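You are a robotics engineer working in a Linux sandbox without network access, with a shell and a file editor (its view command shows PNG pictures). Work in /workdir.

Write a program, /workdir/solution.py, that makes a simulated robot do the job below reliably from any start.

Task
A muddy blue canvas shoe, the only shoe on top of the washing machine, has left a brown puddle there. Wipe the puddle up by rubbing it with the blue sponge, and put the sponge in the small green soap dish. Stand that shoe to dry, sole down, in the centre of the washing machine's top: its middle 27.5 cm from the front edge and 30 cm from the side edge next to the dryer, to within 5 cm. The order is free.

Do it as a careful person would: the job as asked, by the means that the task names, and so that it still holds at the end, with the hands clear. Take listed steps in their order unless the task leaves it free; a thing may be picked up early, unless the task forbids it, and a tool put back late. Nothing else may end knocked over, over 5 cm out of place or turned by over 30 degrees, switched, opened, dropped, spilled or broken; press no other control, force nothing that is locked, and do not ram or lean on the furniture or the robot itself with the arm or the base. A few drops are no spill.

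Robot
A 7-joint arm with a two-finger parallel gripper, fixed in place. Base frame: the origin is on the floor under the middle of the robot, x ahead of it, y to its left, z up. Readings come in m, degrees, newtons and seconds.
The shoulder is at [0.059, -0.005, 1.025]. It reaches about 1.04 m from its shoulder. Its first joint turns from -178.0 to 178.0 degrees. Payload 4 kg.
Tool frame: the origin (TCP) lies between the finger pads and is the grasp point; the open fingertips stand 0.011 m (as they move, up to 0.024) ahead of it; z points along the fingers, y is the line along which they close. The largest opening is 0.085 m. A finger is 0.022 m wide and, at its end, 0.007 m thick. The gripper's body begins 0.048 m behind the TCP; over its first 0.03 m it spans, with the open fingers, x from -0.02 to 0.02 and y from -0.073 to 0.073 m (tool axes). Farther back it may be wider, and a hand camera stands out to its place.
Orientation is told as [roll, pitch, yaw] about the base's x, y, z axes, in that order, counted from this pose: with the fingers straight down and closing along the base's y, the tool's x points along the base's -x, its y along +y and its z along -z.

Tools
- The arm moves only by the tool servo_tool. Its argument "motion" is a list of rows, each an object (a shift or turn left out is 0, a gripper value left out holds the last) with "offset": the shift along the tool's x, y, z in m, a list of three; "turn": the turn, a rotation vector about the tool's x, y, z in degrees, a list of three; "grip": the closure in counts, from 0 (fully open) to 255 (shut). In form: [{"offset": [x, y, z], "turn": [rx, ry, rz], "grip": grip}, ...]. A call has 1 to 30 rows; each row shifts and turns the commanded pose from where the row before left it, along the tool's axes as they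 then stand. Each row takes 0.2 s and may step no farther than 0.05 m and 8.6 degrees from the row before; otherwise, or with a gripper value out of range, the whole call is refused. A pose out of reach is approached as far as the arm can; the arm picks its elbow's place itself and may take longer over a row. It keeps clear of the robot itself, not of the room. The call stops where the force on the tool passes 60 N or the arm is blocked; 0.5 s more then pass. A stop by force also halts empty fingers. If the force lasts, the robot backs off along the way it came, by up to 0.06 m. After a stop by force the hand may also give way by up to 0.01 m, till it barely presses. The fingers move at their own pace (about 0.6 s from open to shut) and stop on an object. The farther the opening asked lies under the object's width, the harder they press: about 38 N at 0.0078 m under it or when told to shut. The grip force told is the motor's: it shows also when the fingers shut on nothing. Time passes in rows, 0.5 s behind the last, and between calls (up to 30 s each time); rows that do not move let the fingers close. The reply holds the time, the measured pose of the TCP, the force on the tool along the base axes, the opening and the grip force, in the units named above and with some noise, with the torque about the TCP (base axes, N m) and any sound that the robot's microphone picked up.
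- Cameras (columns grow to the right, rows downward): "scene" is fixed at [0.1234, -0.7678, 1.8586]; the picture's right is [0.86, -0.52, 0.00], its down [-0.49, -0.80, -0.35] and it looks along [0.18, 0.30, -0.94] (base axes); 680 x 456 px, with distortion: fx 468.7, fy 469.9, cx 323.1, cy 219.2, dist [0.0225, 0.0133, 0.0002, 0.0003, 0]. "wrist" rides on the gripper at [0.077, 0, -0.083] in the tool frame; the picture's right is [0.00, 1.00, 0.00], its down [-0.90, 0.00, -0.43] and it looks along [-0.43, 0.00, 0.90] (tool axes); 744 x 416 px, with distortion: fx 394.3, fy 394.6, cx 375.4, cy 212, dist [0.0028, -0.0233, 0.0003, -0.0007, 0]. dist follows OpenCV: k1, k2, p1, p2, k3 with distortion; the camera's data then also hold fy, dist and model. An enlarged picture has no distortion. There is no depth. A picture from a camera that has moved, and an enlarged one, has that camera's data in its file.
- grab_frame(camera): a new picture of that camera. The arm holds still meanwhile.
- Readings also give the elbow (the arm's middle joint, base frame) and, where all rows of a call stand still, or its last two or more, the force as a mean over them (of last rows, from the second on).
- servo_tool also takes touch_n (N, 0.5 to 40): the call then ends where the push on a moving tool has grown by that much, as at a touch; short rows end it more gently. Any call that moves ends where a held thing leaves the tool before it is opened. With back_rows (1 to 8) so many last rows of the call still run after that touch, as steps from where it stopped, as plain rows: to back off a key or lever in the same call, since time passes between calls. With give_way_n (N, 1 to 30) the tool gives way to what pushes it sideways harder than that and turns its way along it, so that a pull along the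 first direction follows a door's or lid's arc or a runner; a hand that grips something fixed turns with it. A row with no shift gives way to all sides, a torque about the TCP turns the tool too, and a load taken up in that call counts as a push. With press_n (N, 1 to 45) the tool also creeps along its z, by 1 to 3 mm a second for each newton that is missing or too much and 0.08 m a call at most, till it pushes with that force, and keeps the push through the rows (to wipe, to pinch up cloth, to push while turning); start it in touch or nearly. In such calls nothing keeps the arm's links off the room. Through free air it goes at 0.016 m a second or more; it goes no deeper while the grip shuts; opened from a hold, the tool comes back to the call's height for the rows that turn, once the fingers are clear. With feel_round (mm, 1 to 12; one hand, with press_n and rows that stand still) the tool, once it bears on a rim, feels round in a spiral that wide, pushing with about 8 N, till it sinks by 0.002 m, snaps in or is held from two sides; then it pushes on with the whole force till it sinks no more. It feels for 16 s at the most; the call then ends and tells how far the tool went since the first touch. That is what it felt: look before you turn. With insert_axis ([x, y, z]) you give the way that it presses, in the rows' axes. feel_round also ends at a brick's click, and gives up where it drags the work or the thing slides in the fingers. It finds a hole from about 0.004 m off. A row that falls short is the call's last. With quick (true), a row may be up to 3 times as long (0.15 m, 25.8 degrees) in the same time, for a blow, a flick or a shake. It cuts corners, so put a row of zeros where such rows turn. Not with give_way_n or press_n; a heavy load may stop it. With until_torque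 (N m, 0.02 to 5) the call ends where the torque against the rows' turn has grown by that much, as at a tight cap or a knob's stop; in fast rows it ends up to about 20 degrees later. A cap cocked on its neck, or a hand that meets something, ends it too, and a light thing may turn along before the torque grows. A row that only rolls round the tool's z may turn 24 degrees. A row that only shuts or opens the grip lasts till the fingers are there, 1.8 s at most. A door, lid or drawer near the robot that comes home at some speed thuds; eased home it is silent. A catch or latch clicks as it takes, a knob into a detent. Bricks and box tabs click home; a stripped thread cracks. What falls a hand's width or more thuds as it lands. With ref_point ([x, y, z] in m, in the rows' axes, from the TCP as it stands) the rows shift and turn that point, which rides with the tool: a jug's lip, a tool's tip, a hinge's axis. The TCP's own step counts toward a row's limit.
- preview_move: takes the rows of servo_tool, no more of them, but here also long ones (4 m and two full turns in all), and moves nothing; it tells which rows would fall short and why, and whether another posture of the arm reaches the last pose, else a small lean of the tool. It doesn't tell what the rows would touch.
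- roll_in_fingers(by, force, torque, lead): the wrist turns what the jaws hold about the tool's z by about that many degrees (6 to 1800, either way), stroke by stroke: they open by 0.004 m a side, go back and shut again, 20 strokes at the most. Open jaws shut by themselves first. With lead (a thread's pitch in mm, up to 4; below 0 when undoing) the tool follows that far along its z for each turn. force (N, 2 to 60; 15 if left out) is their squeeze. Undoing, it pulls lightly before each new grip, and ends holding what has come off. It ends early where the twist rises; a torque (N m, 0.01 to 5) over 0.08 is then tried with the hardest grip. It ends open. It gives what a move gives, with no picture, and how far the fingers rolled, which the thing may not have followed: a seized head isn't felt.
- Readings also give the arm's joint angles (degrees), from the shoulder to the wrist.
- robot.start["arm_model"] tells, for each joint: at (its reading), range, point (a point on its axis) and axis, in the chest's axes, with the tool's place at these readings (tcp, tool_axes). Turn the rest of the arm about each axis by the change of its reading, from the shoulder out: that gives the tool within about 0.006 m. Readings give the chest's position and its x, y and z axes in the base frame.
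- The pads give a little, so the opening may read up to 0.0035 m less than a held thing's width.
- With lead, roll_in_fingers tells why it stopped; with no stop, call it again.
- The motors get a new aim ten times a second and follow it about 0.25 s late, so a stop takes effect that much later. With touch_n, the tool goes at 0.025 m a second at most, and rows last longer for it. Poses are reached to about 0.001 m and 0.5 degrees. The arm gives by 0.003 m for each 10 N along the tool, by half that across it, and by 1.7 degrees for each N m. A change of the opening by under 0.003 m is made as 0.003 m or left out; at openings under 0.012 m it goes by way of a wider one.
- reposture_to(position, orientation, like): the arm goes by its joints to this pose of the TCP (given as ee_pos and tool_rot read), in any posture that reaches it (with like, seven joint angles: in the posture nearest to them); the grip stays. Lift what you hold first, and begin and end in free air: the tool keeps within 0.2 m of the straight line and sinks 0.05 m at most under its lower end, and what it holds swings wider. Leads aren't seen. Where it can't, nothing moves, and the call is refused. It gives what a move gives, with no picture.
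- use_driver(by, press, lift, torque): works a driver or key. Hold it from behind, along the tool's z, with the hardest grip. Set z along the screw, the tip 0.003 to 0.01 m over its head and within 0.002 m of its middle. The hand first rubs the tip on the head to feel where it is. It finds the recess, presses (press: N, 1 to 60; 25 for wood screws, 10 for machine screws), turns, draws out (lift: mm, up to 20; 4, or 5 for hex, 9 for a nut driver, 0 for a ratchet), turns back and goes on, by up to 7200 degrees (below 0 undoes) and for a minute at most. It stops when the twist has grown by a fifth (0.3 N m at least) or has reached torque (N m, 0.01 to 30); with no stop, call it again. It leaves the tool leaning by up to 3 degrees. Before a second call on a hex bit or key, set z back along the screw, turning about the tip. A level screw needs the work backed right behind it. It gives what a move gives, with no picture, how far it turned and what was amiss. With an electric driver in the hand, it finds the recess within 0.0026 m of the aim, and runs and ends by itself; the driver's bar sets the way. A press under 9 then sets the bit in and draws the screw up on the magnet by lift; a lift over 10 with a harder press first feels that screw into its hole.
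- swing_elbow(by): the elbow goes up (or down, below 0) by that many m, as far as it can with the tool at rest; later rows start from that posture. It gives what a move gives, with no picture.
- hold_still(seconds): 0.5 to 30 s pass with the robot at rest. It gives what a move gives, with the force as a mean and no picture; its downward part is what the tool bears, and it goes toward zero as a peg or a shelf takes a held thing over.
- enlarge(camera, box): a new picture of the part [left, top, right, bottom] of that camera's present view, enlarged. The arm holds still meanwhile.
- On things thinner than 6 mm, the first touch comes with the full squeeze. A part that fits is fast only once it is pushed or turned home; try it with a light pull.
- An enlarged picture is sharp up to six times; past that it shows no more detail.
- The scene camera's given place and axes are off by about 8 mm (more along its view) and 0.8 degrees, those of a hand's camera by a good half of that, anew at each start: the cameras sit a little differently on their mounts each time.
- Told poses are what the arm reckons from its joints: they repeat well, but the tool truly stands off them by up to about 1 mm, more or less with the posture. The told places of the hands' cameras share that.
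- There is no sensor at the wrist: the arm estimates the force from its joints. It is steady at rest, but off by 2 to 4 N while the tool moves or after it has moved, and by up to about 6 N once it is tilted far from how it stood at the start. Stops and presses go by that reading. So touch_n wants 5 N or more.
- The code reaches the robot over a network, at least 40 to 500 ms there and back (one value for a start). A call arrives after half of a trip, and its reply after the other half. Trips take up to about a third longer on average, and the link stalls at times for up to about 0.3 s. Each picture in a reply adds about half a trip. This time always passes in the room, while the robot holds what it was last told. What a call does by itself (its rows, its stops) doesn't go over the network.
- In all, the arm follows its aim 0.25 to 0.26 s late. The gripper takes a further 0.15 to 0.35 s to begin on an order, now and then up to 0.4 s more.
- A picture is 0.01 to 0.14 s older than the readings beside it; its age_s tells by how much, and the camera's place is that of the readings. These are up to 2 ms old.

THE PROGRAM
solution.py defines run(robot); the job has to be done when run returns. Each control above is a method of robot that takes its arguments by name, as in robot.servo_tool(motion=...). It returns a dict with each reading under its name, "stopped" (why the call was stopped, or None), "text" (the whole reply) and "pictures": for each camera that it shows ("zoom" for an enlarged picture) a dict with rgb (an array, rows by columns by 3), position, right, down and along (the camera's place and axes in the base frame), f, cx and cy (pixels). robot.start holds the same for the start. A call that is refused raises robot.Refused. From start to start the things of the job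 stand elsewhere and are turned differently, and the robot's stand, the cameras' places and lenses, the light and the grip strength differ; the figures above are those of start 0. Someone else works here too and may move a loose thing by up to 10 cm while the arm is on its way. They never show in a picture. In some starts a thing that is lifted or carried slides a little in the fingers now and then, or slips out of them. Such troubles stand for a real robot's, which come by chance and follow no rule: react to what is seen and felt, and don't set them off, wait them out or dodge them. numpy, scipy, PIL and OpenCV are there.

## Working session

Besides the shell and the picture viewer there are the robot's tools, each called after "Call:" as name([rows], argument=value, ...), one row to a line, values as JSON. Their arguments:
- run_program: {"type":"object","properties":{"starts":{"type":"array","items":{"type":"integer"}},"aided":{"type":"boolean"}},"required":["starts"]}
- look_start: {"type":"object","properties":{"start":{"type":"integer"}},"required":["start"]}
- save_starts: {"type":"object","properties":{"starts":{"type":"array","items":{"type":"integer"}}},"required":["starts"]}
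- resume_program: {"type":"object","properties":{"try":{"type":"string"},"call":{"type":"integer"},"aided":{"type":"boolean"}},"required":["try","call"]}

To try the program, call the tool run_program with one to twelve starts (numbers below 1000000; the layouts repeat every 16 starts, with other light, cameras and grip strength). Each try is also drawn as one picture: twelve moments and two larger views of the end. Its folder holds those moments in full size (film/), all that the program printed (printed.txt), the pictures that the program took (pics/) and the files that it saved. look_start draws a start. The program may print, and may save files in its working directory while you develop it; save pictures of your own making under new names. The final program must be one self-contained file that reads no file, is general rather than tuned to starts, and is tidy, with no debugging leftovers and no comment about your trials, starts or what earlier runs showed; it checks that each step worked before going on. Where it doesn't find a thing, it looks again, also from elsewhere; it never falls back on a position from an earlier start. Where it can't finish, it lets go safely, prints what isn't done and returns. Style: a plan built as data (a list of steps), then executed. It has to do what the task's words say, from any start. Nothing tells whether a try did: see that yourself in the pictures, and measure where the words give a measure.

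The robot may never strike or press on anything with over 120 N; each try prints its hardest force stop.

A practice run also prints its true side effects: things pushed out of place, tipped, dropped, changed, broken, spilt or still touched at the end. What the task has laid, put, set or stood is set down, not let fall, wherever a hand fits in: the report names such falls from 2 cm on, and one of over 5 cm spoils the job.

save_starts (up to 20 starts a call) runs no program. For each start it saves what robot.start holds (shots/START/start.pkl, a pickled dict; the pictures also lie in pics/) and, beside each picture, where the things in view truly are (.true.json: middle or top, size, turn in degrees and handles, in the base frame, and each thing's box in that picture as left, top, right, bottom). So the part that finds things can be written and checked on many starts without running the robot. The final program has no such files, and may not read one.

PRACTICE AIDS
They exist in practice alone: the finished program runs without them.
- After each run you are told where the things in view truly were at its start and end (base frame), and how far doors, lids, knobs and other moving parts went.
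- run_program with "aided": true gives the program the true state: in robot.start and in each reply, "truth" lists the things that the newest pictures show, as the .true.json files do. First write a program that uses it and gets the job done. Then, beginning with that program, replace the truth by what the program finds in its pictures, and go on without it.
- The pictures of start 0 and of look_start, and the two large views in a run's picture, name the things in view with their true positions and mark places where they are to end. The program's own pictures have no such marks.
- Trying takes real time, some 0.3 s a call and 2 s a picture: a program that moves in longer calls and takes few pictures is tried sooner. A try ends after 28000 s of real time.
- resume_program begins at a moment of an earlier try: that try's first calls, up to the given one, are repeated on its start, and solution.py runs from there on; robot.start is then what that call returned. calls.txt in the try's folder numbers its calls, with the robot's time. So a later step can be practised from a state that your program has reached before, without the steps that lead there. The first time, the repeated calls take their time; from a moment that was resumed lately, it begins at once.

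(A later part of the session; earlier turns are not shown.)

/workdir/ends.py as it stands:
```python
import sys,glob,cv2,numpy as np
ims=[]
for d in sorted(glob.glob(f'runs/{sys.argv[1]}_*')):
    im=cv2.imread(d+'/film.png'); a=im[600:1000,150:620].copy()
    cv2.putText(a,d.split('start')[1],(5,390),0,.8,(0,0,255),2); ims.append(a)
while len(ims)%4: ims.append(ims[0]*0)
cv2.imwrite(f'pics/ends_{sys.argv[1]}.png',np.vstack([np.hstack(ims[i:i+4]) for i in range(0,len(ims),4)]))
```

View /workdir/pics/ends_031.png

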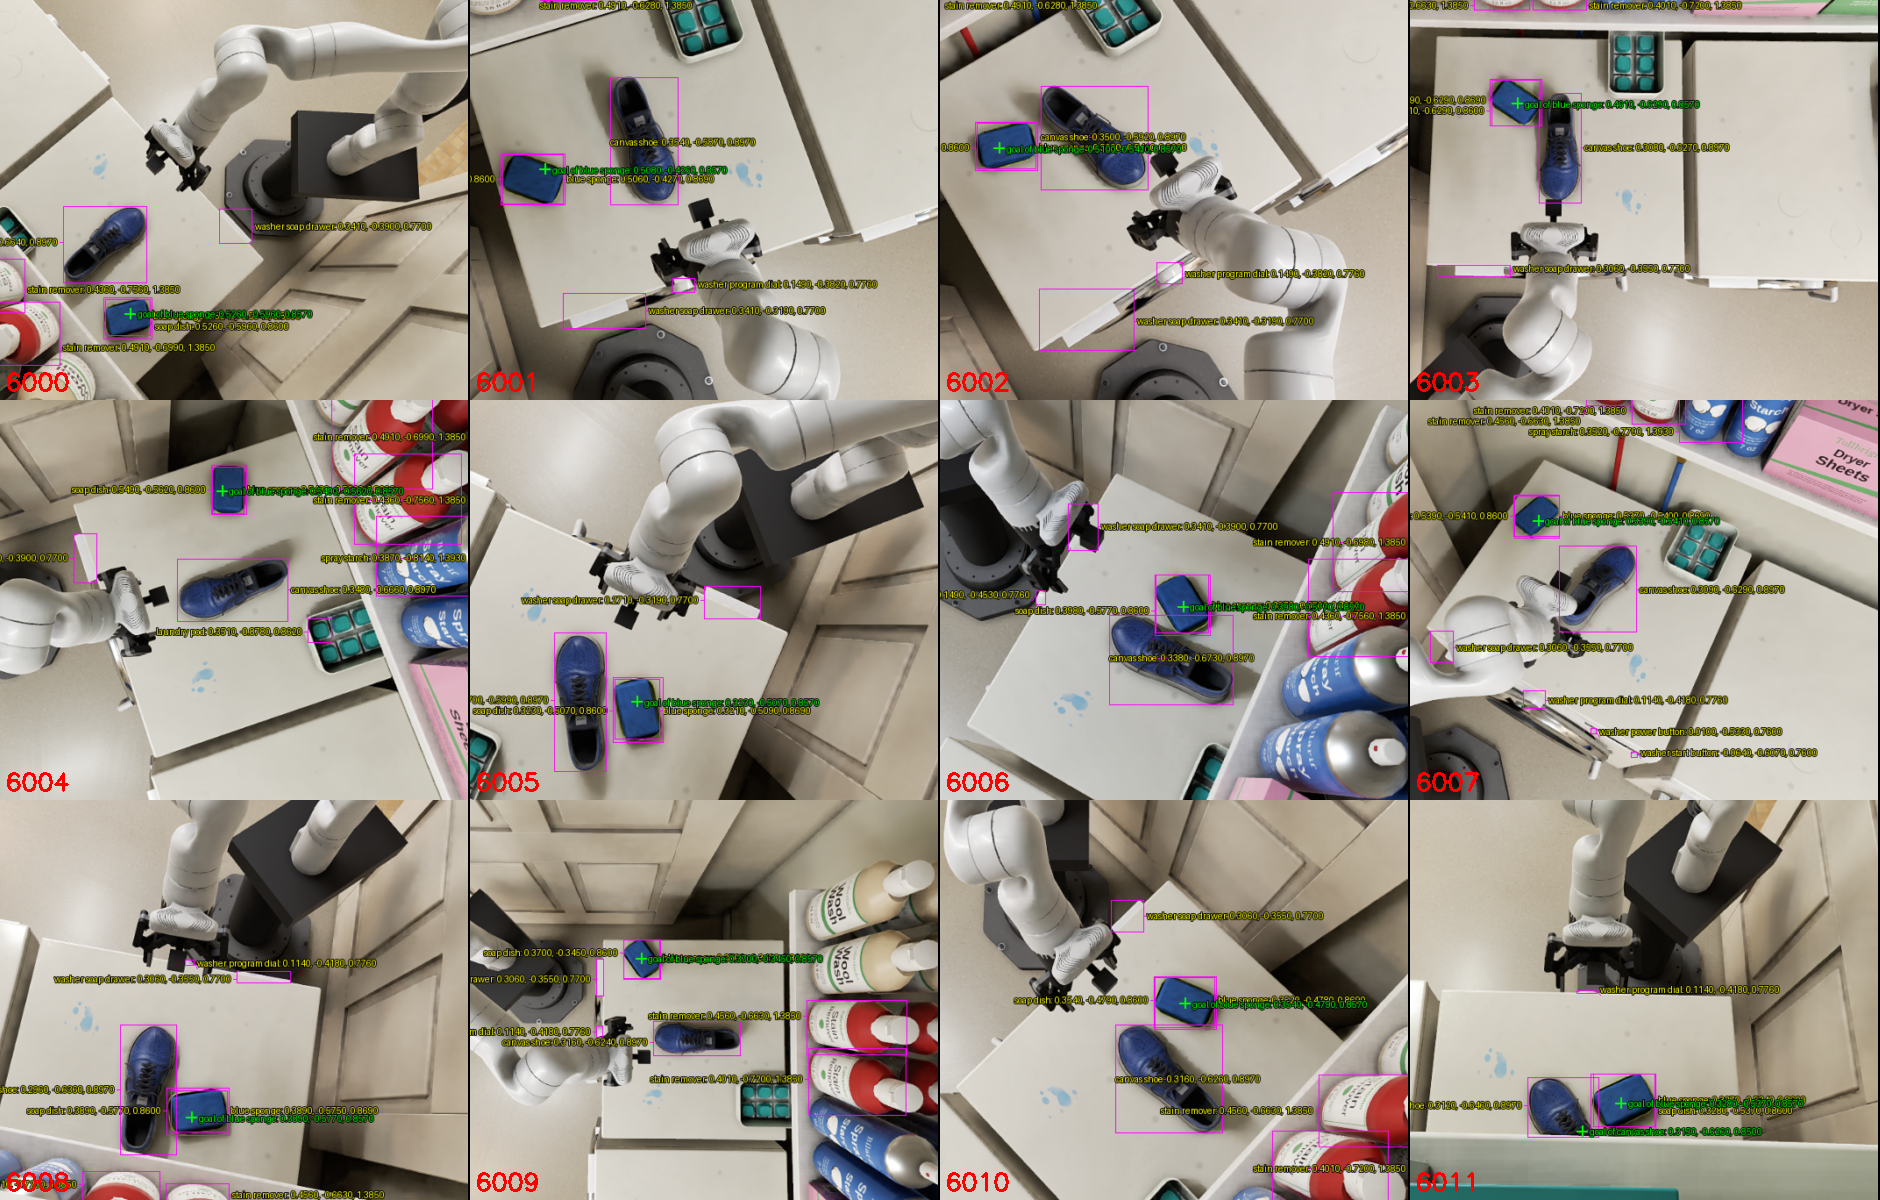

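View /workdir/runs/031_start6009/film.png

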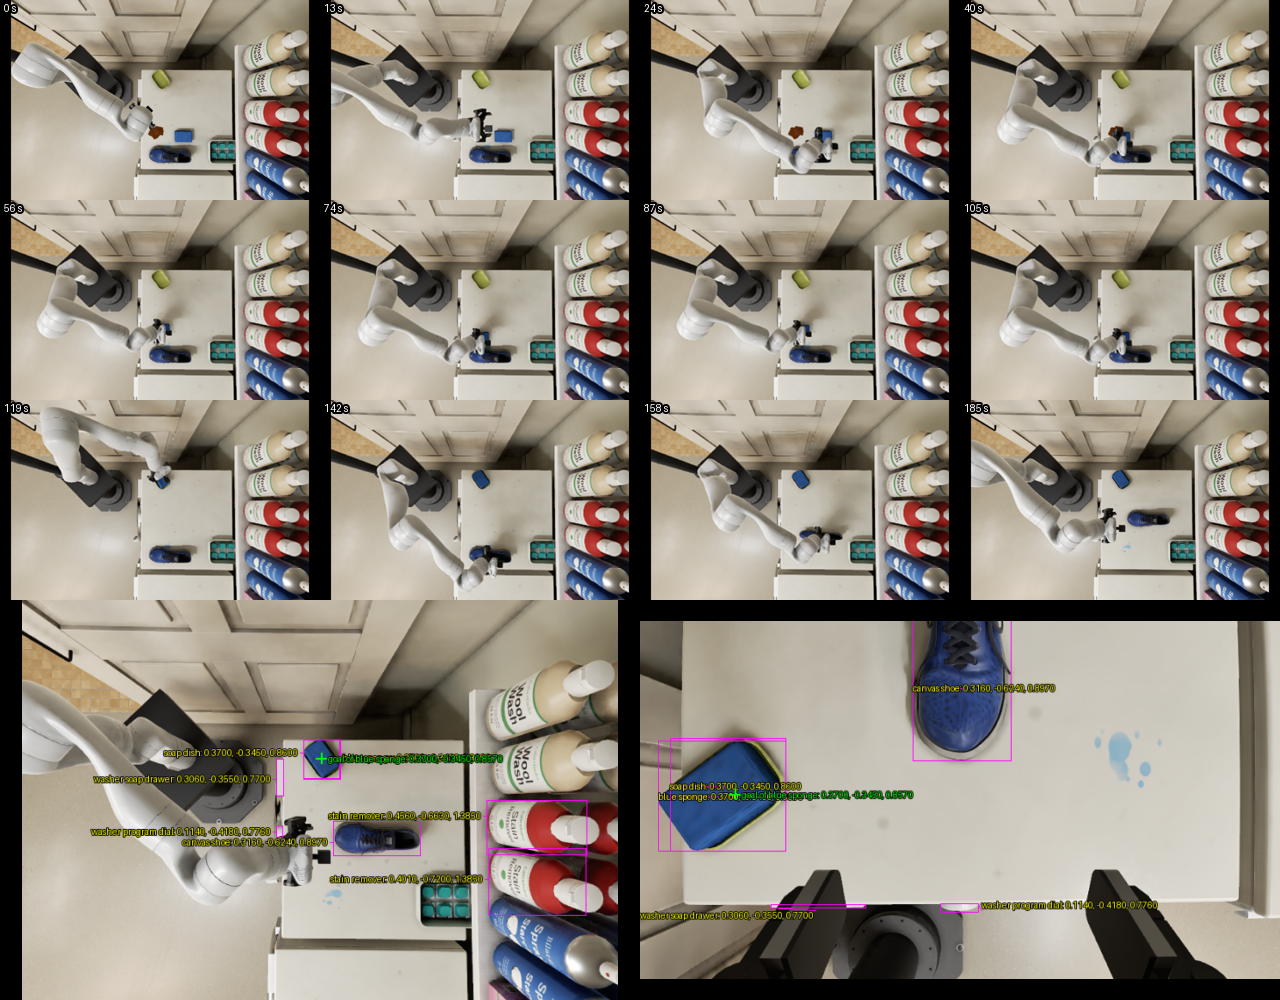

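Call:
run_program(starts=[6012,6013,6014,6015,6028,6029,6030,6031])

```text
start 6012: the program ran to its end; ended at 174 s after 90 calls; force stops 0; side effects: none; picture: runs/032_start6012/film.png
truly, at the start (base frame, m): blue sponge middle [0.226, -0.679, 0.865]; soap dish middle [0.447, -0.607, 0.86], turned 141.0 degrees; canvas shoe middle [0.092, -0.7, 0.897], turned 135.0 degrees; washer top top [0.315, -0.626, 0.85], turned -135.0 degrees; washer power button middle [0.01, -0.533, 0.76], slid to -0.0 (shut 0.0, open 0.002); washer program dial middle [0.114, -0.418, 0.776], turned to -0.0 degrees (shut 0.0, open 315.0); washer start button middle [-0.065, -0.607, 0.76], slid to -0.0 (shut 0.0, open 0.002)
truly, at the end (base frame, m): blue sponge middle [0.445, -0.605, 0.869]; soap dish middle [0.446, -0.606, 0.86], turned 141.0 degrees; canvas shoe middle [0.318, -0.622, 0.897], turned 137.0 degrees; washer program dial middle [0.114, -0.418, 0.776], turned to -0.0 degrees (shut 0.0, open 315.0); washer soap drawer middle [0.306, -0.355, 0.77], slid to 0.0 (shut 0.0, open 0.2); stain remover middle [0.401, -0.72, 1.385], turned -135.0 degrees; stain remover middle [0.456, -0.663, 1.385], turned -134.0 degrees
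truly, parts that move: washer power button slides from 0 (shut) to 2 (open) mm: -0 at the start, -0 to -0 on the way, -0 at the end; washer program dial turns from 0 (shut) to 315 (open) degrees: -0 at the start, -0 to -0 on the way, -0 at the end; washer start button slides from 0 (shut) to 2 (open) mm: -0 at the start, -0 to -0 on the way, -0 at the end; washer soap drawer slides from 0 (shut) to 200 (open) mm: 0 at the start, 0 to 0 on the way, 0 at the end; dryer water tank slides from 0 (shut) to 200 (open) mm: 0 at the start, 0 to 0 on the way, 0 at the end
done

start 6013: the program ran to its end; ended at 168 s after 88 calls; force stops 0; side effects: none; picture: runs/032_start6013/film.png
truly, at the start (base frame, m): blue sponge middle [0.227, -0.679, 0.865]; soap dish middle [0.326, -0.37, 0.86], turned -29.0 degrees; canvas shoe middle [0.12, -0.706, 0.897], turned 134.0 degrees; washer top top [0.315, -0.626, 0.85], turned -135.0 degrees; washer program dial middle [0.114, -0.418, 0.776], turned to -0.0 degrees (shut 0.0, open 315.0); washer soap drawer middle [0.306, -0.355, 0.77], slid to 0.0 (shut 0.0, open 0.2)
truly, at the end (base frame, m): blue sponge middle [0.325, -0.367, 0.869]; soap dish middle [0.325, -0.369, 0.86], turned -29.0 degrees; canvas shoe middle [0.312, -0.631, 0.897], turned 134.0 degrees; washer program dial middle [0.114, -0.418, 0.776], turned to -0.0 degrees (shut 0.0, open 315.0); washer soap drawer middle [0.306, -0.355, 0.77], slid to 0.0 (shut 0.0, open 0.2); stain remover middle [0.401, -0.72, 1.385], turned -135.0 degrees; stain remover middle [0.456, -0.663, 1.385], turned -134.0 degrees
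truly, parts that move: washer program dial turns from 0 (shut) to 315 (open) degrees: -0 at the start, -0 to -0 on the way, -0 at the end; washer soap drawer slides from 0 (shut) to 200 (open) mm: 0 at the start, 0 to 0 on the way, 0 at the end; dryer water tank slides from 0 (shut) to 200 (open) mm: 0 at the start, 0 to 0 on the way, 0 at the end
done

start 6014: the program ran to its end; ended at 196 s after 91 calls; force stops 0; side effects: none; picture: runs/032_start6014/film.png
truly, at the start (base frame, m): blue sponge middle [0.227, -0.608, 0.865]; soap dish middle [0.349, -0.31, 0.86], turned 60.0 degrees; canvas shoe middle [0.123, -0.638, 0.897], turned 136.0 degrees; washer top top [0.315, -0.555, 0.85], turned -135.0 degrees; washer soap drawer middle [0.306, -0.284, 0.77], slid to 0.0 (shut 0.0, open 0.2); washer program dial middle [0.114, -0.347, 0.776], turned to -0.0 degrees (shut 0.0, open 315.0)
truly, at the end (base frame, m): blue sponge middle [0.351, -0.31, 0.869]; soap dish middle [0.349, -0.31, 0.86], turned 60.0 degrees; canvas shoe middle [0.316, -0.55, 0.897], turned 138.0 degrees; washer program dial middle [0.114, -0.347, 0.776], turned to -0.0 degrees (shut 0.0, open 315.0); washer soap drawer middle [0.306, -0.284, 0.77], slid to 0.0 (shut 0.0, open 0.2); stain remover middle [0.401, -0.649, 1.385], turned -135.0 degrees; stain remover middle [0.456, -0.592, 1.385], turned -134.0 degrees
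truly, parts that move: washer soap drawer slides from 0 (shut) to 200 (open) mm: 0 at the start, 0 to 0 on the way, 0 at the end; washer program dial turns from 0 (shut) to 315 (open) degrees: -0 at the start, -0 to -0 on the way, -0 at the end; dryer water tank slides from 0 (shut) to 200 (open) mm: 0 at the start, 0 to 0 on the way, 0 at the end
done

start 6015: the program ran to its end; ended at 170 s after 92 calls; force stops 0; side effects: none; picture: runs/032_start6015/film.png
truly, at the start (base frame, m): blue sponge middle [0.191, -0.643, 0.865]; soap dish middle [0.189, -0.391, 0.86], turned -1.0 degrees; canvas shoe middle [0.071, -0.696, 0.897], turned 134.0 degrees; washer top top [0.28, -0.59, 0.85], turned -135.0 degrees; washer program dial middle [0.078, -0.382, 0.776], turned to -0.0 degrees (shut 0.0, open 315.0); washer soap drawer middle [0.271, -0.319, 0.77], slid to 0.0 (shut 0.0, open 0.2)
truly, at the end (base frame, m): blue sponge middle [0.188, -0.392, 0.869]; soap dish middle [0.19, -0.391, 0.86], turned -1.0 degrees; canvas shoe middle [0.279, -0.592, 0.897], turned 138.0 degrees; washer program dial middle [0.078, -0.382, 0.776], turned to -0.0 degrees (shut 0.0, open 315.0); washer soap drawer middle [0.271, -0.319, 0.77], slid to 0.0 (shut 0.0, open 0.2)
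truly, parts that move: washer program dial turns from 0 (shut) to 315 (open) degrees: -0 at the start, -0 to -0 on the way, -0 at the end; washer soap drawer slides from 0 (shut) to 200 (open) mm: 0 at the start, 0 to 0 on the way, 0 at the end; dryer water tank slides from 0 (shut) to 200 (open) mm: 0 at the start, 0 to 0 on the way, 0 at the end; laundry door slides from 0 (shut) to 895 (open) mm: 890 at the start, 890 to 890 on the way, 890 at the end
done

start 6028: the program ran to its end; ended at 185 s after 90 calls; force stops 0; side effects: none; picture: runs/032_start6028/film.png
truly, at the start (base frame, m): blue sponge middle [0.227, -0.679, 0.865]; soap dish middle [0.447, -0.607, 0.86], turned 141.0 degrees; canvas shoe middle [0.092, -0.7, 0.897], turned 135.0 degrees; washer top top [0.315, -0.626, 0.85], turned -135.0 degrees; washer soap drawer middle [0.306, -0.355, 0.77], slid to 0.0 (shut 0.0, open 0.2); laundry door middle [0.391, 0.087, 1.051], slid to 0.89 (shut 0.0, open 0.895)
truly, at the end (base frame, m): blue sponge middle [0.444, -0.605, 0.869]; soap dish middle [0.446, -0.606, 0.86], turned 141.0 degrees; canvas shoe middle [0.316, -0.63, 0.897], turned 136.0 degrees; washer program dial middle [0.114, -0.418, 0.776], turned to -0.0 degrees (shut 0.0, open 315.0); washer soap drawer middle [0.306, -0.355, 0.77], slid to 0.0 (shut 0.0, open 0.2); stain remover middle [0.401, -0.72, 1.385], turned -135.0 degrees; stain remover middle [0.456, -0.663, 1.385], turned -134.0 degrees; spray starch middle [0.352, -0.779, 1.393], turned -131.0 degrees
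truly, parts that move: washer soap drawer slides from 0 (shut) to 200 (open) mm: 0 at the start, 0 to 0 on the way, 0 at the end; laundry door slides from 0 (shut) to 895 (open) mm: 890 at the start, 890 to 890 on the way, 890 at the end; washer program dial turns from 0 (shut) to 315 (open) degrees: -0 at the start, -0 to -0 on the way, -0 at the end; dryer water tank slides from 0 (shut) to 200 (open) mm: 0 at the start, 0 to 0 on the way, 0 at the end
done

start 6029: the program ran to its end; ended at 205 s after 90 calls; force stops 0; side effects: none; picture: runs/032_start6029/film.png
truly, at the start (base frame, m): blue sponge middle [0.227, -0.679, 0.865]; soap dish middle [0.326, -0.37, 0.86], turned -29.0 degrees; canvas shoe middle [0.12, -0.706, 0.897], turned 134.0 degrees; washer top top [0.315, -0.626, 0.85], turned -135.0 degrees; washer program dial middle [0.114, -0.418, 0.776], turned to -0.0 degrees (shut 0.0, open 315.0); washer power button middle [0.01, -0.533, 0.76], slid to -0.0 (shut 0.0, open 0.002); washer soap drawer middle [0.306, -0.355, 0.77], slid to 0.0 (shut 0.0, open 0.2)
truly, at the end (base frame, m): blue sponge middle [0.326, -0.367, 0.869]; soap dish middle [0.326, -0.37, 0.86], turned -29.0 degrees; canvas shoe middle [0.314, -0.628, 0.897], turned 131.0 degrees; washer program dial middle [0.114, -0.418, 0.776], turned to -0.0 degrees (shut 0.0, open 315.0); washer soap drawer middle [0.306, -0.355, 0.77], slid to 0.0 (shut 0.0, open 0.2); stain remover middle [0.401, -0.72, 1.385], turned -135.0 degrees; stain remover middle [0.456, -0.663, 1.385], turned -134.0 degrees
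truly, parts that move: washer program dial turns from 0 (shut) to 315 (open) degrees: -0 at the start, -0 to -0 on the way, -0 at the end; washer power button slides from 0 (shut) to 2 (open) mm: -0 at the start, -0 to -0 on the way, -0 at the end; washer soap drawer slides from 0 (shut) to 200 (open) mm: 0 at the start, 0 to 0 on the way, 0 at the end; dryer water tank slides from 0 (shut) to 200 (open) mm: 0 at the start, 0 to 0 on the way, 0 at the end
done

start 6030: the program ran to its end; ended at 199 s after 89 calls; force stops 0; side effects: none; picture: runs/032_start6030/film.png
truly, at the start (base frame, m): blue sponge middle [0.227, -0.608, 0.865]; soap dish middle [0.349, -0.31, 0.86], turned 60.0 degrees; canvas shoe middle [0.123, -0.638, 0.897], turned 136.0 degrees; washer top top [0.315, -0.555, 0.85], turned -135.0 degrees; washer soap drawer middle [0.306, -0.284, 0.77], slid to 0.0 (shut 0.0, open 0.2); washer program dial middle [0.114, -0.347, 0.776], turned to -0.0 degrees (shut 0.0, open 315.0); wool wash middle [0.585, -0.467, 1.395], turned -135.0 degrees; wool wash middle [0.526, -0.538, 1.395], turned -134.0 degrees; stain remover middle [0.456, -0.592, 1.385], turned -134.0 degrees
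truly, at the end (base frame, m): blue sponge middle [0.351, -0.309, 0.869]; soap dish middle [0.349, -0.31, 0.86], turned 60.0 degrees; canvas shoe middle [0.314, -0.557, 0.897], turned 138.0 degrees; washer program dial middle [0.114, -0.347, 0.776], turned to -0.0 degrees (shut 0.0, open 315.0); washer soap drawer middle [0.306, -0.284, 0.77], slid to 0.0 (shut 0.0, open 0.2); stain remover middle [0.401, -0.649, 1.385], turned -135.0 degrees; stain remover middle [0.456, -0.592, 1.385], turned -134.0 degrees; spray starch middle [0.352, -0.708, 1.393], turned -131.0 degrees
truly, parts that move: washer soap drawer slides from 0 (shut) to 200 (open) mm: 0 at the start, 0 to 0 on the way, 0 at the end; washer program dial turns from 0 (shut) to 315 (open) degrees: -0 at the start, -0 to -0 on the way, -0 at the end; laundry door slides from 0 (shut) to 895 (open) mm: 890 at the start, 890 to 890 on the way, 890 at the end
done

start 6031: the program ran to its end; ended at 190 s after 90 calls; force stops 0; side effects: none; picture: runs/032_start6031/film.png
truly, at the start (base frame, m): blue sponge middle [0.191, -0.643, 0.865]; soap dish middle [0.189, -0.391, 0.86], turned -1.0 degrees; canvas shoe middle [0.071, -0.696, 0.897], turned 134.0 degrees; washer top top [0.279, -0.59, 0.85], turned -135.0 degrees; washer soap drawer middle [0.271, -0.319, 0.77], slid to 0.0 (shut 0.0, open 0.2); washer program dial middle [0.078, -0.382, 0.776], turned to -0.0 degrees (shut 0.0, open 315.0); laundry door middle [0.356, 0.123, 1.051], slid to 0.89 (shut 0.0, open 0.895)
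truly, at the end (base frame, m): blue sponge middle [0.187, -0.391, 0.869]; soap dish middle [0.189, -0.391, 0.86], turned -1.0 degrees; canvas shoe middle [0.282, -0.587, 0.897], turned 135.0 degrees; washer program dial middle [0.078, -0.382, 0.776], turned to -0.0 degrees (shut 0.0, open 315.0); washer soap drawer middle [0.271, -0.319, 0.77], slid to 0.0 (shut 0.0, open 0.2); stain remover middle [0.365, -0.685, 1.385], turned -135.0 degrees; stain remover middle [0.42, -0.628, 1.385], turned -134.0 degrees
truly, parts that move: washer soap drawer slides from 0 (shut) to 200 (open) mm: 0 at the start, 0 to 0 on the way, 0 at the end; washer program dial turns from 0 (shut) to 315 (open) degrees: -0 at the start, -0 to -0 on the way, -0 at the end; laundry door slides from 0 (shut) to 895 (open) mm: 890 at the start, 890 to 890 on the way, 890 at the end; dryer water tank slides from 0 (shut) to 200 (open) mm: 0 at the start, 0 to 0 on the way, 0 at the end
done
```

```bash
cd /workdir && python ends.py 032 && ls -la pics/ends_032.png && cat src/*.py | cmp - solution.py && echo same && wc -l solution.py
```

```text
-rw-r--r-- 1 agent agent 2120465 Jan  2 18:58 pics/ends_032.png
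same
1285 solution.py
```

View /workdir/pics/ends_032.png

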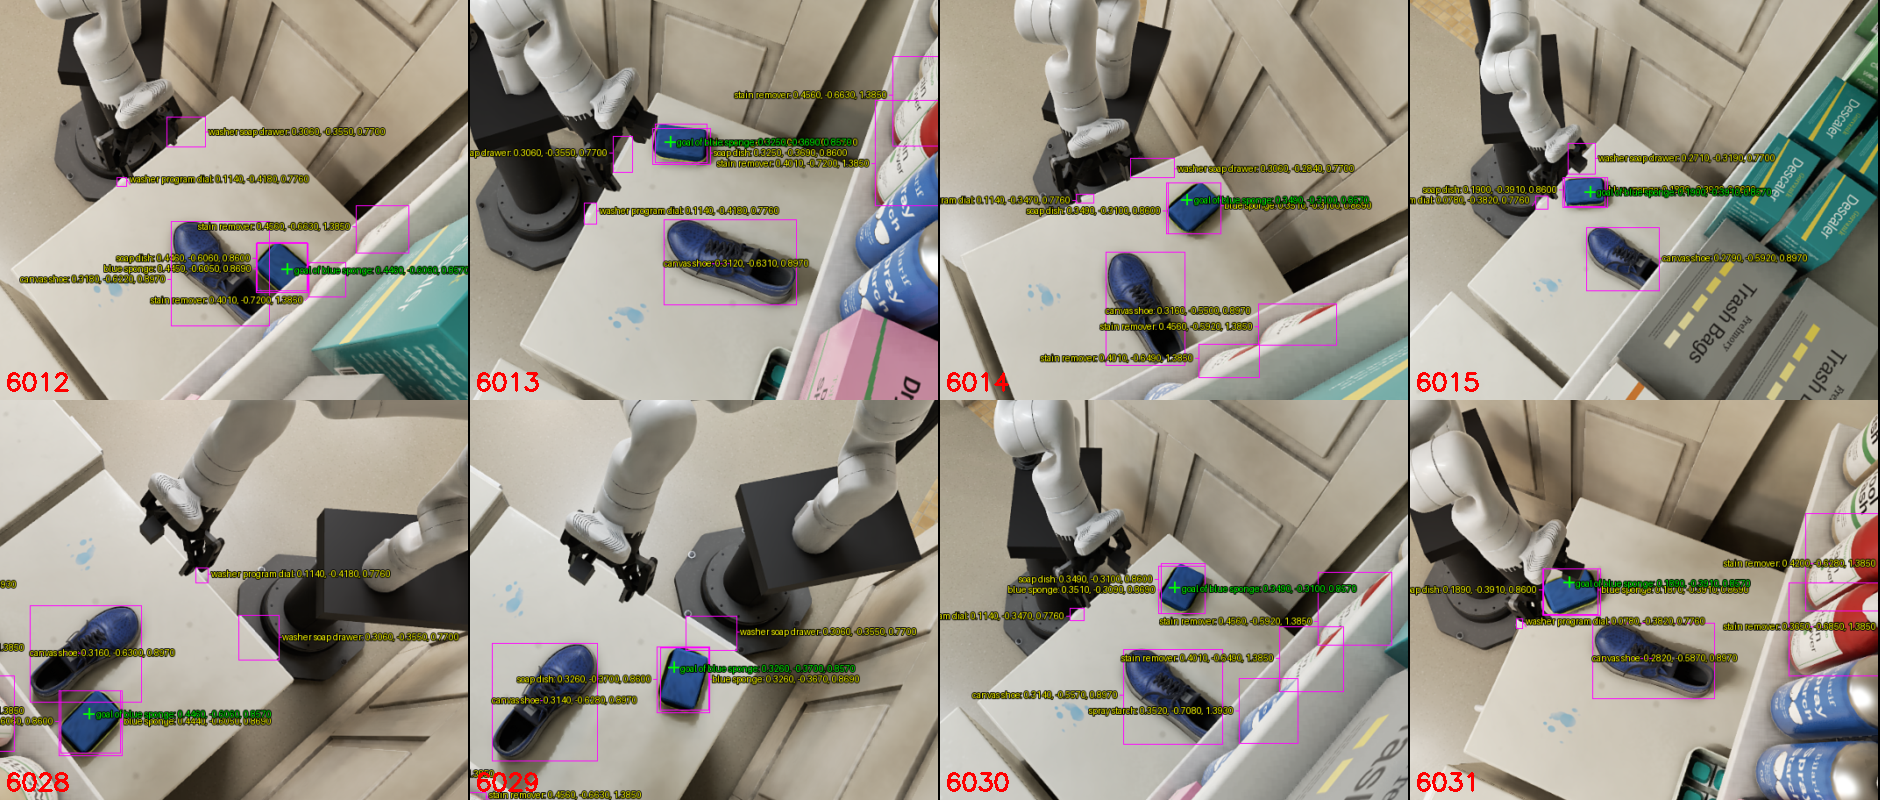

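```bash
cd /workdir && ls runs/032 && ls runs/032/*6015* && ls runs/032/*6015*/pics | grep png | head -60 && cat runs/032/*6015*/printed.txt
```

```text
ls: cannot access 'runs/032': No such file or directory
```

```bash
cd /workdir && grep -nE "open\(|imwrite|imread|pickle|truth|\.save\(|start [0-9]|TODO|debug" solution.py; tail -90 solution.py
```

```text
    def knows_things(self):
        return not self.missing(SPONGE, DISH, SHOE)

    def shoe_leaves_room(self):
        """Whether the sponge can be taken and the stain rubbed with the shoe where it is."""
        if self.distance_from_work(self.poses[SHOE]) > WORKING_ROOM - 0.008:
            return True
        load, risk = self.load, 0.0
        if not self.holds(SPONGE):
            grasp, risk = self.grasp_for(SPONGE)
            load = Load(SPONGE, grasp, self.poses[SPONGE], 0.0)
        return risk < 1 and (len(self.stain) == 0 or self.best_strokes(load)[1] < 0.01)

    def holds_sponge(self):
        return self.holds(SPONGE) and self.arm.grips()

    def is_wiped(self):
        return self.knows_puddle() and len(self.stain) == 0

    def sponge_in_dish(self):
        if self.holds(SPONGE) or self.missing(SPONGE, DISH):
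            return False
        sponge, dish = self.poses[SPONGE], self.poses[DISH]
        along, across, _ = unplaced(np.r_[sponge[:2], 0], dish)
        return abs(along) < 0.014 and abs(across) < 0.012 and abs(wrap(sponge[2] - dish[2], 180)) < 15

    def shoe_in_centre(self):
        if self.holds(SHOE) or self.missing(SHOE):
            return False
        return np.linalg.norm(self.poses[SHOE][:2] - SHOE_GOAL) < SHOE_TOLERANCE - 0.006

    def is_reviewed(self):
        return self.reviewed


# ---------------------------------------------------------------------------------------- plan

@dataclass(frozen=True)
class Step:
    """An action, the test that tells that it is done, how often to try it and what it needs first."""
    name: str
    action: Callable[[Job], None]
    done: Callable[[Job], bool]
    tries: int
    needs: tuple = ()


FIND_WASHER = Step("find the washer's top", Job.find_washer, Job.knows_washer, 3)
FIND_PUDDLE = Step("find the puddle", Job.survey, Job.knows_puddle, 2)
FIND_THINGS = Step("find the sponge, the dish and the shoe", Job.find_things, Job.knows_things, 12)
MAKE_ROOM = Step("move the shoe out of the sponge's way", Job.move_shoe_aside, Job.shoe_leaves_room, 6)
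TAKE_SPONGE = Step("pick up the sponge", Job.take_sponge, Job.holds_sponge, 12)

PLAN = [
    Step("wipe up the puddle", Job.wipe, Job.is_wiped, 8,
         (FIND_WASHER, FIND_PUDDLE, FIND_THINGS, MAKE_ROOM, TAKE_SPONGE)),
    Step("put the sponge in the soap dish", Job.stow_sponge, Job.sponge_in_dish, 8,
         (FIND_WASHER, FIND_THINGS, MAKE_ROOM, TAKE_SPONGE)),
    Step("stand the shoe in the centre", Job.centre_shoe, Job.shoe_in_centre, 10,
         (FIND_WASHER, FIND_THINGS)),
    Step("draw back and look the work over", Job.review, Job.is_reviewed, 4, (FIND_WASHER,)),
]


def next_step(job, tries):
    """The first step of the plan that is not done, or its first unmet need, with tries left."""
    for step in PLAN:
        if tries[step] < step.tries and not step.done(job):
            due = next((need for need in step.needs if not need.done(job)), step)
            if tries[due] < due.tries:
                return due
    return None


def attempt(robot, job, name, action):
    """Run an action; where it goes wrong, say why."""
    try:
        action(job)
    except (Trouble, robot.Refused) as trouble:
        print(f"{name}: {trouble}")


def run(robot):
    job, tries = Job(robot), Counter()
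    while (step := next_step(job, tries)) is not None:
        tries[step] += 1
        attempt(robot, job, step.name, step.action)
    attempt(robot, job, "let go", Job.let_go)
    undone = [step.name for step in PLAN if not step.done(job)]
    print("not done: " + "; ".join(undone) if undone else "done")
```

```bash
cd /workdir && cat ends.py; ls; ls -d runs/032* ; ls -d runs/*6015* 2>/dev/null
```

```text
import sys,glob,cv2,numpy as np
ims=[]
for d in sorted(glob.glob(f'runs/{sys.argv[1]}_*')):
    im=cv2.imread(d+'/film.png'); a=im[600:1000,150:620].copy()
    cv2.putText(a,d.split('start')[1],(5,390),0,.8,(0,0,255),2); ims.append(a)
while len(ims)%4: ims.append(ims[0]*0)
cv2.imwrite(f'pics/ends_{sys.argv[1]}.png',np.vstack([np.hstack(ims[i:i+4]) for i in range(0,len(ims),4)]))
base.txt
build.sh
col.py
dev.py
devtail.py
ed.py
ends.py
ex.py
fing.py
fitshoe.py
lib_head.py
mk.py
mont.py
pA.py
pB.py
pC.py
pD.py
pE.py
pF.py
pF2.py
pF3.py
pics
runs
shelf.py
shelf2.py
shots
solution.py
solution_final_candidate.py
src
src_v1
src_v2
src_v3
start0
summ.sh
t1.py
t10.py
t2.py
t3.py
t4.py
t5.py
t6.py
t7.py
t8.py
t9.py
tab.py
runs/032_start6012
runs/032_start6013
runs/032_start6014
runs/032_start6015
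runs/032_start6028
runs/032_start6029
runs/032_start6030
runs/032_start6031
runs/032_start6015
```

```bash
cd /workdir && cat runs/032_start6015/printed.txt; python - <<'E'
import glob,cv2,numpy as np
fs=sorted(glob.glob('runs/032_start6015/pics/*wrist*.png'))
print(len(fs))
sel=fs if len(fs)<=20 else [fs[int(round(i))] for i in np.linspace(0,len(fs)-1,20)]
ims=[]
for f in sel:
    a=cv2.resize(cv2.imread(f),(465,260)); cv2.putText(a,f.split('/')[-1],(5,250),0,.6,(0,0,255),2); ims.append(a)
while len(ims)%4: ims.append(ims[0]*0)
cv2.imwrite('pics/w6015.png',np.vstack([np.hstack(ims[i:i+4]) for i in range(0,len(ims),4)]))
E
```

```text
done
28
```

View /workdir/pics/w6015.png

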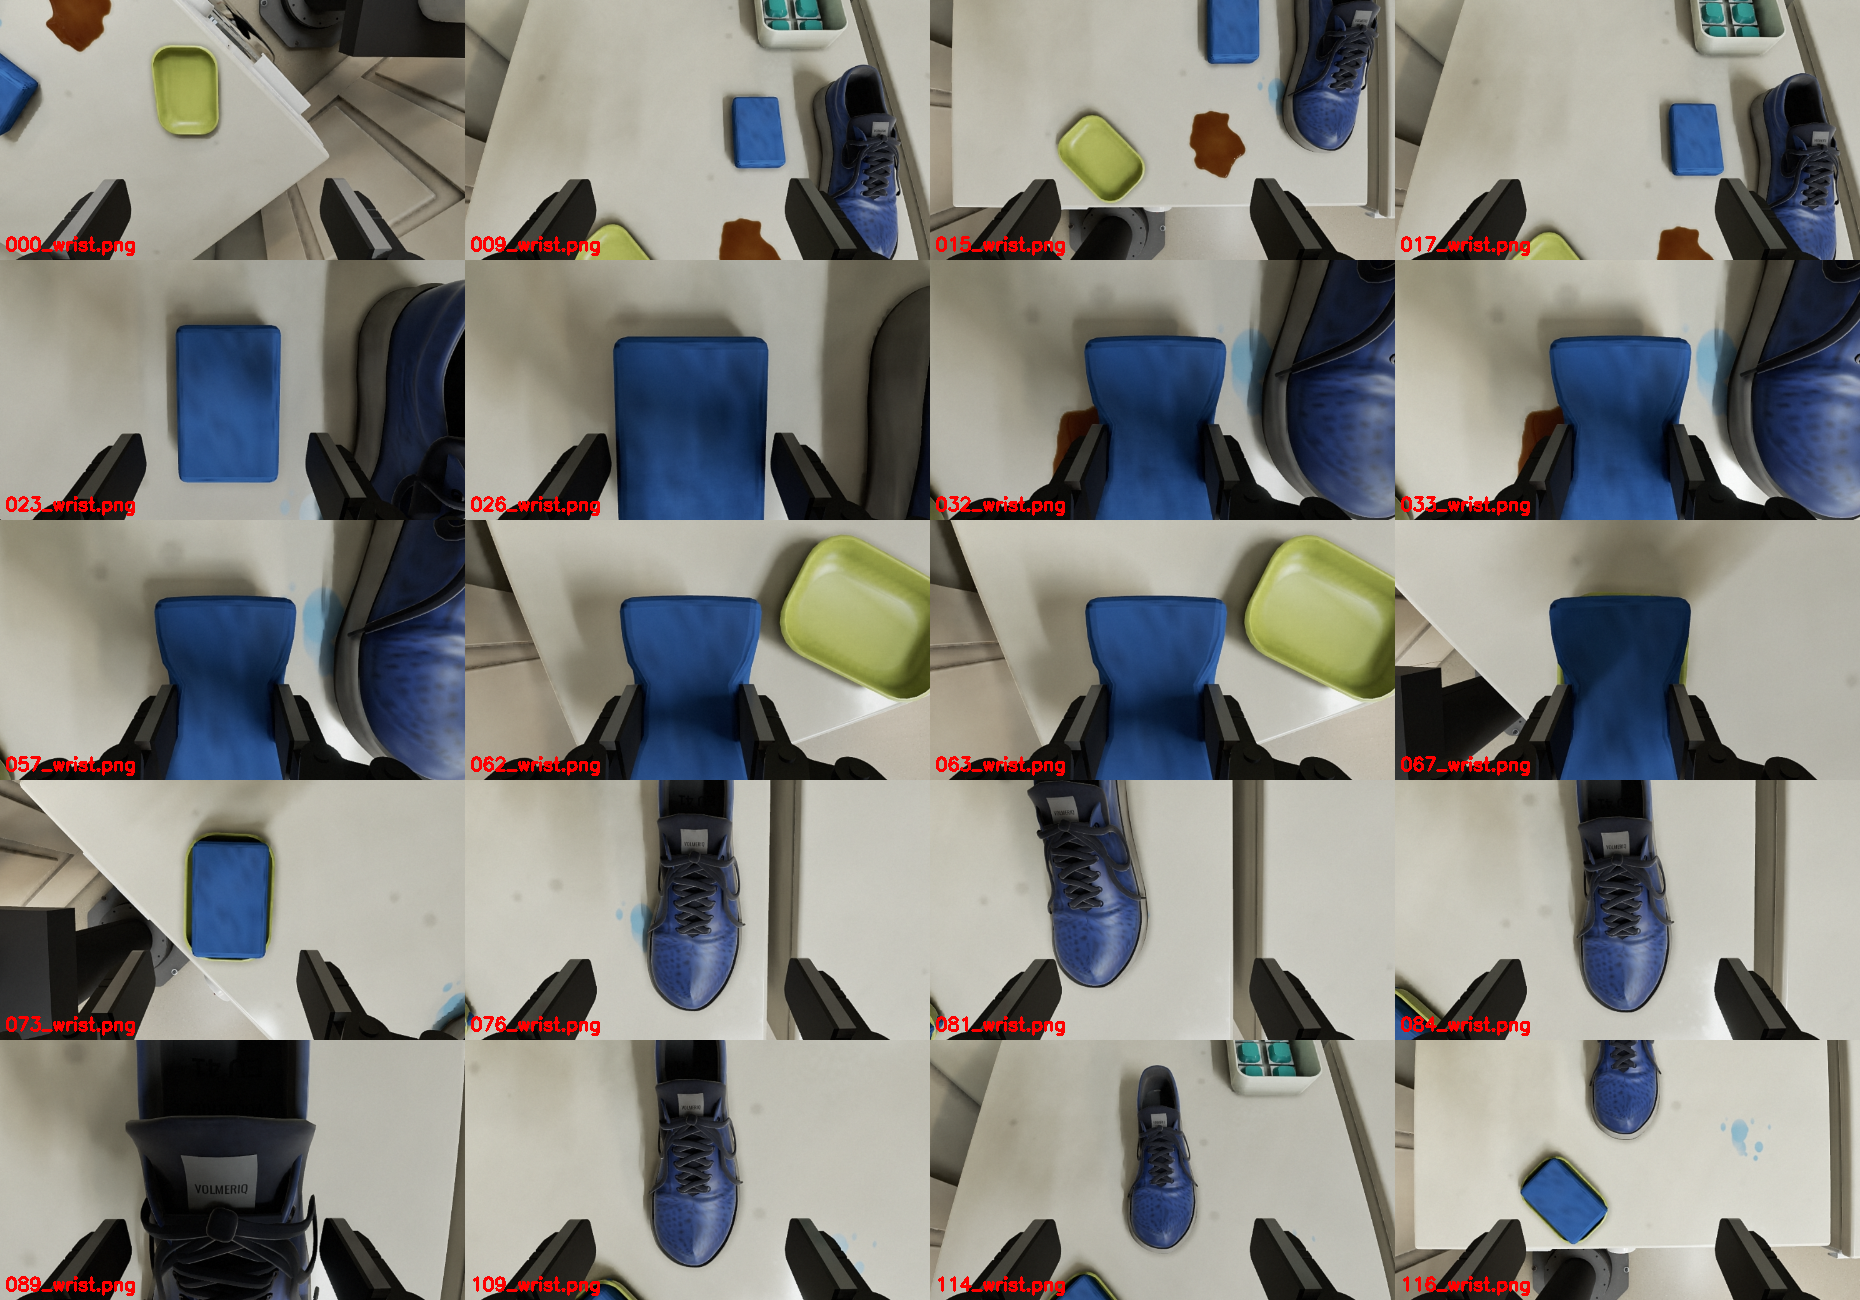

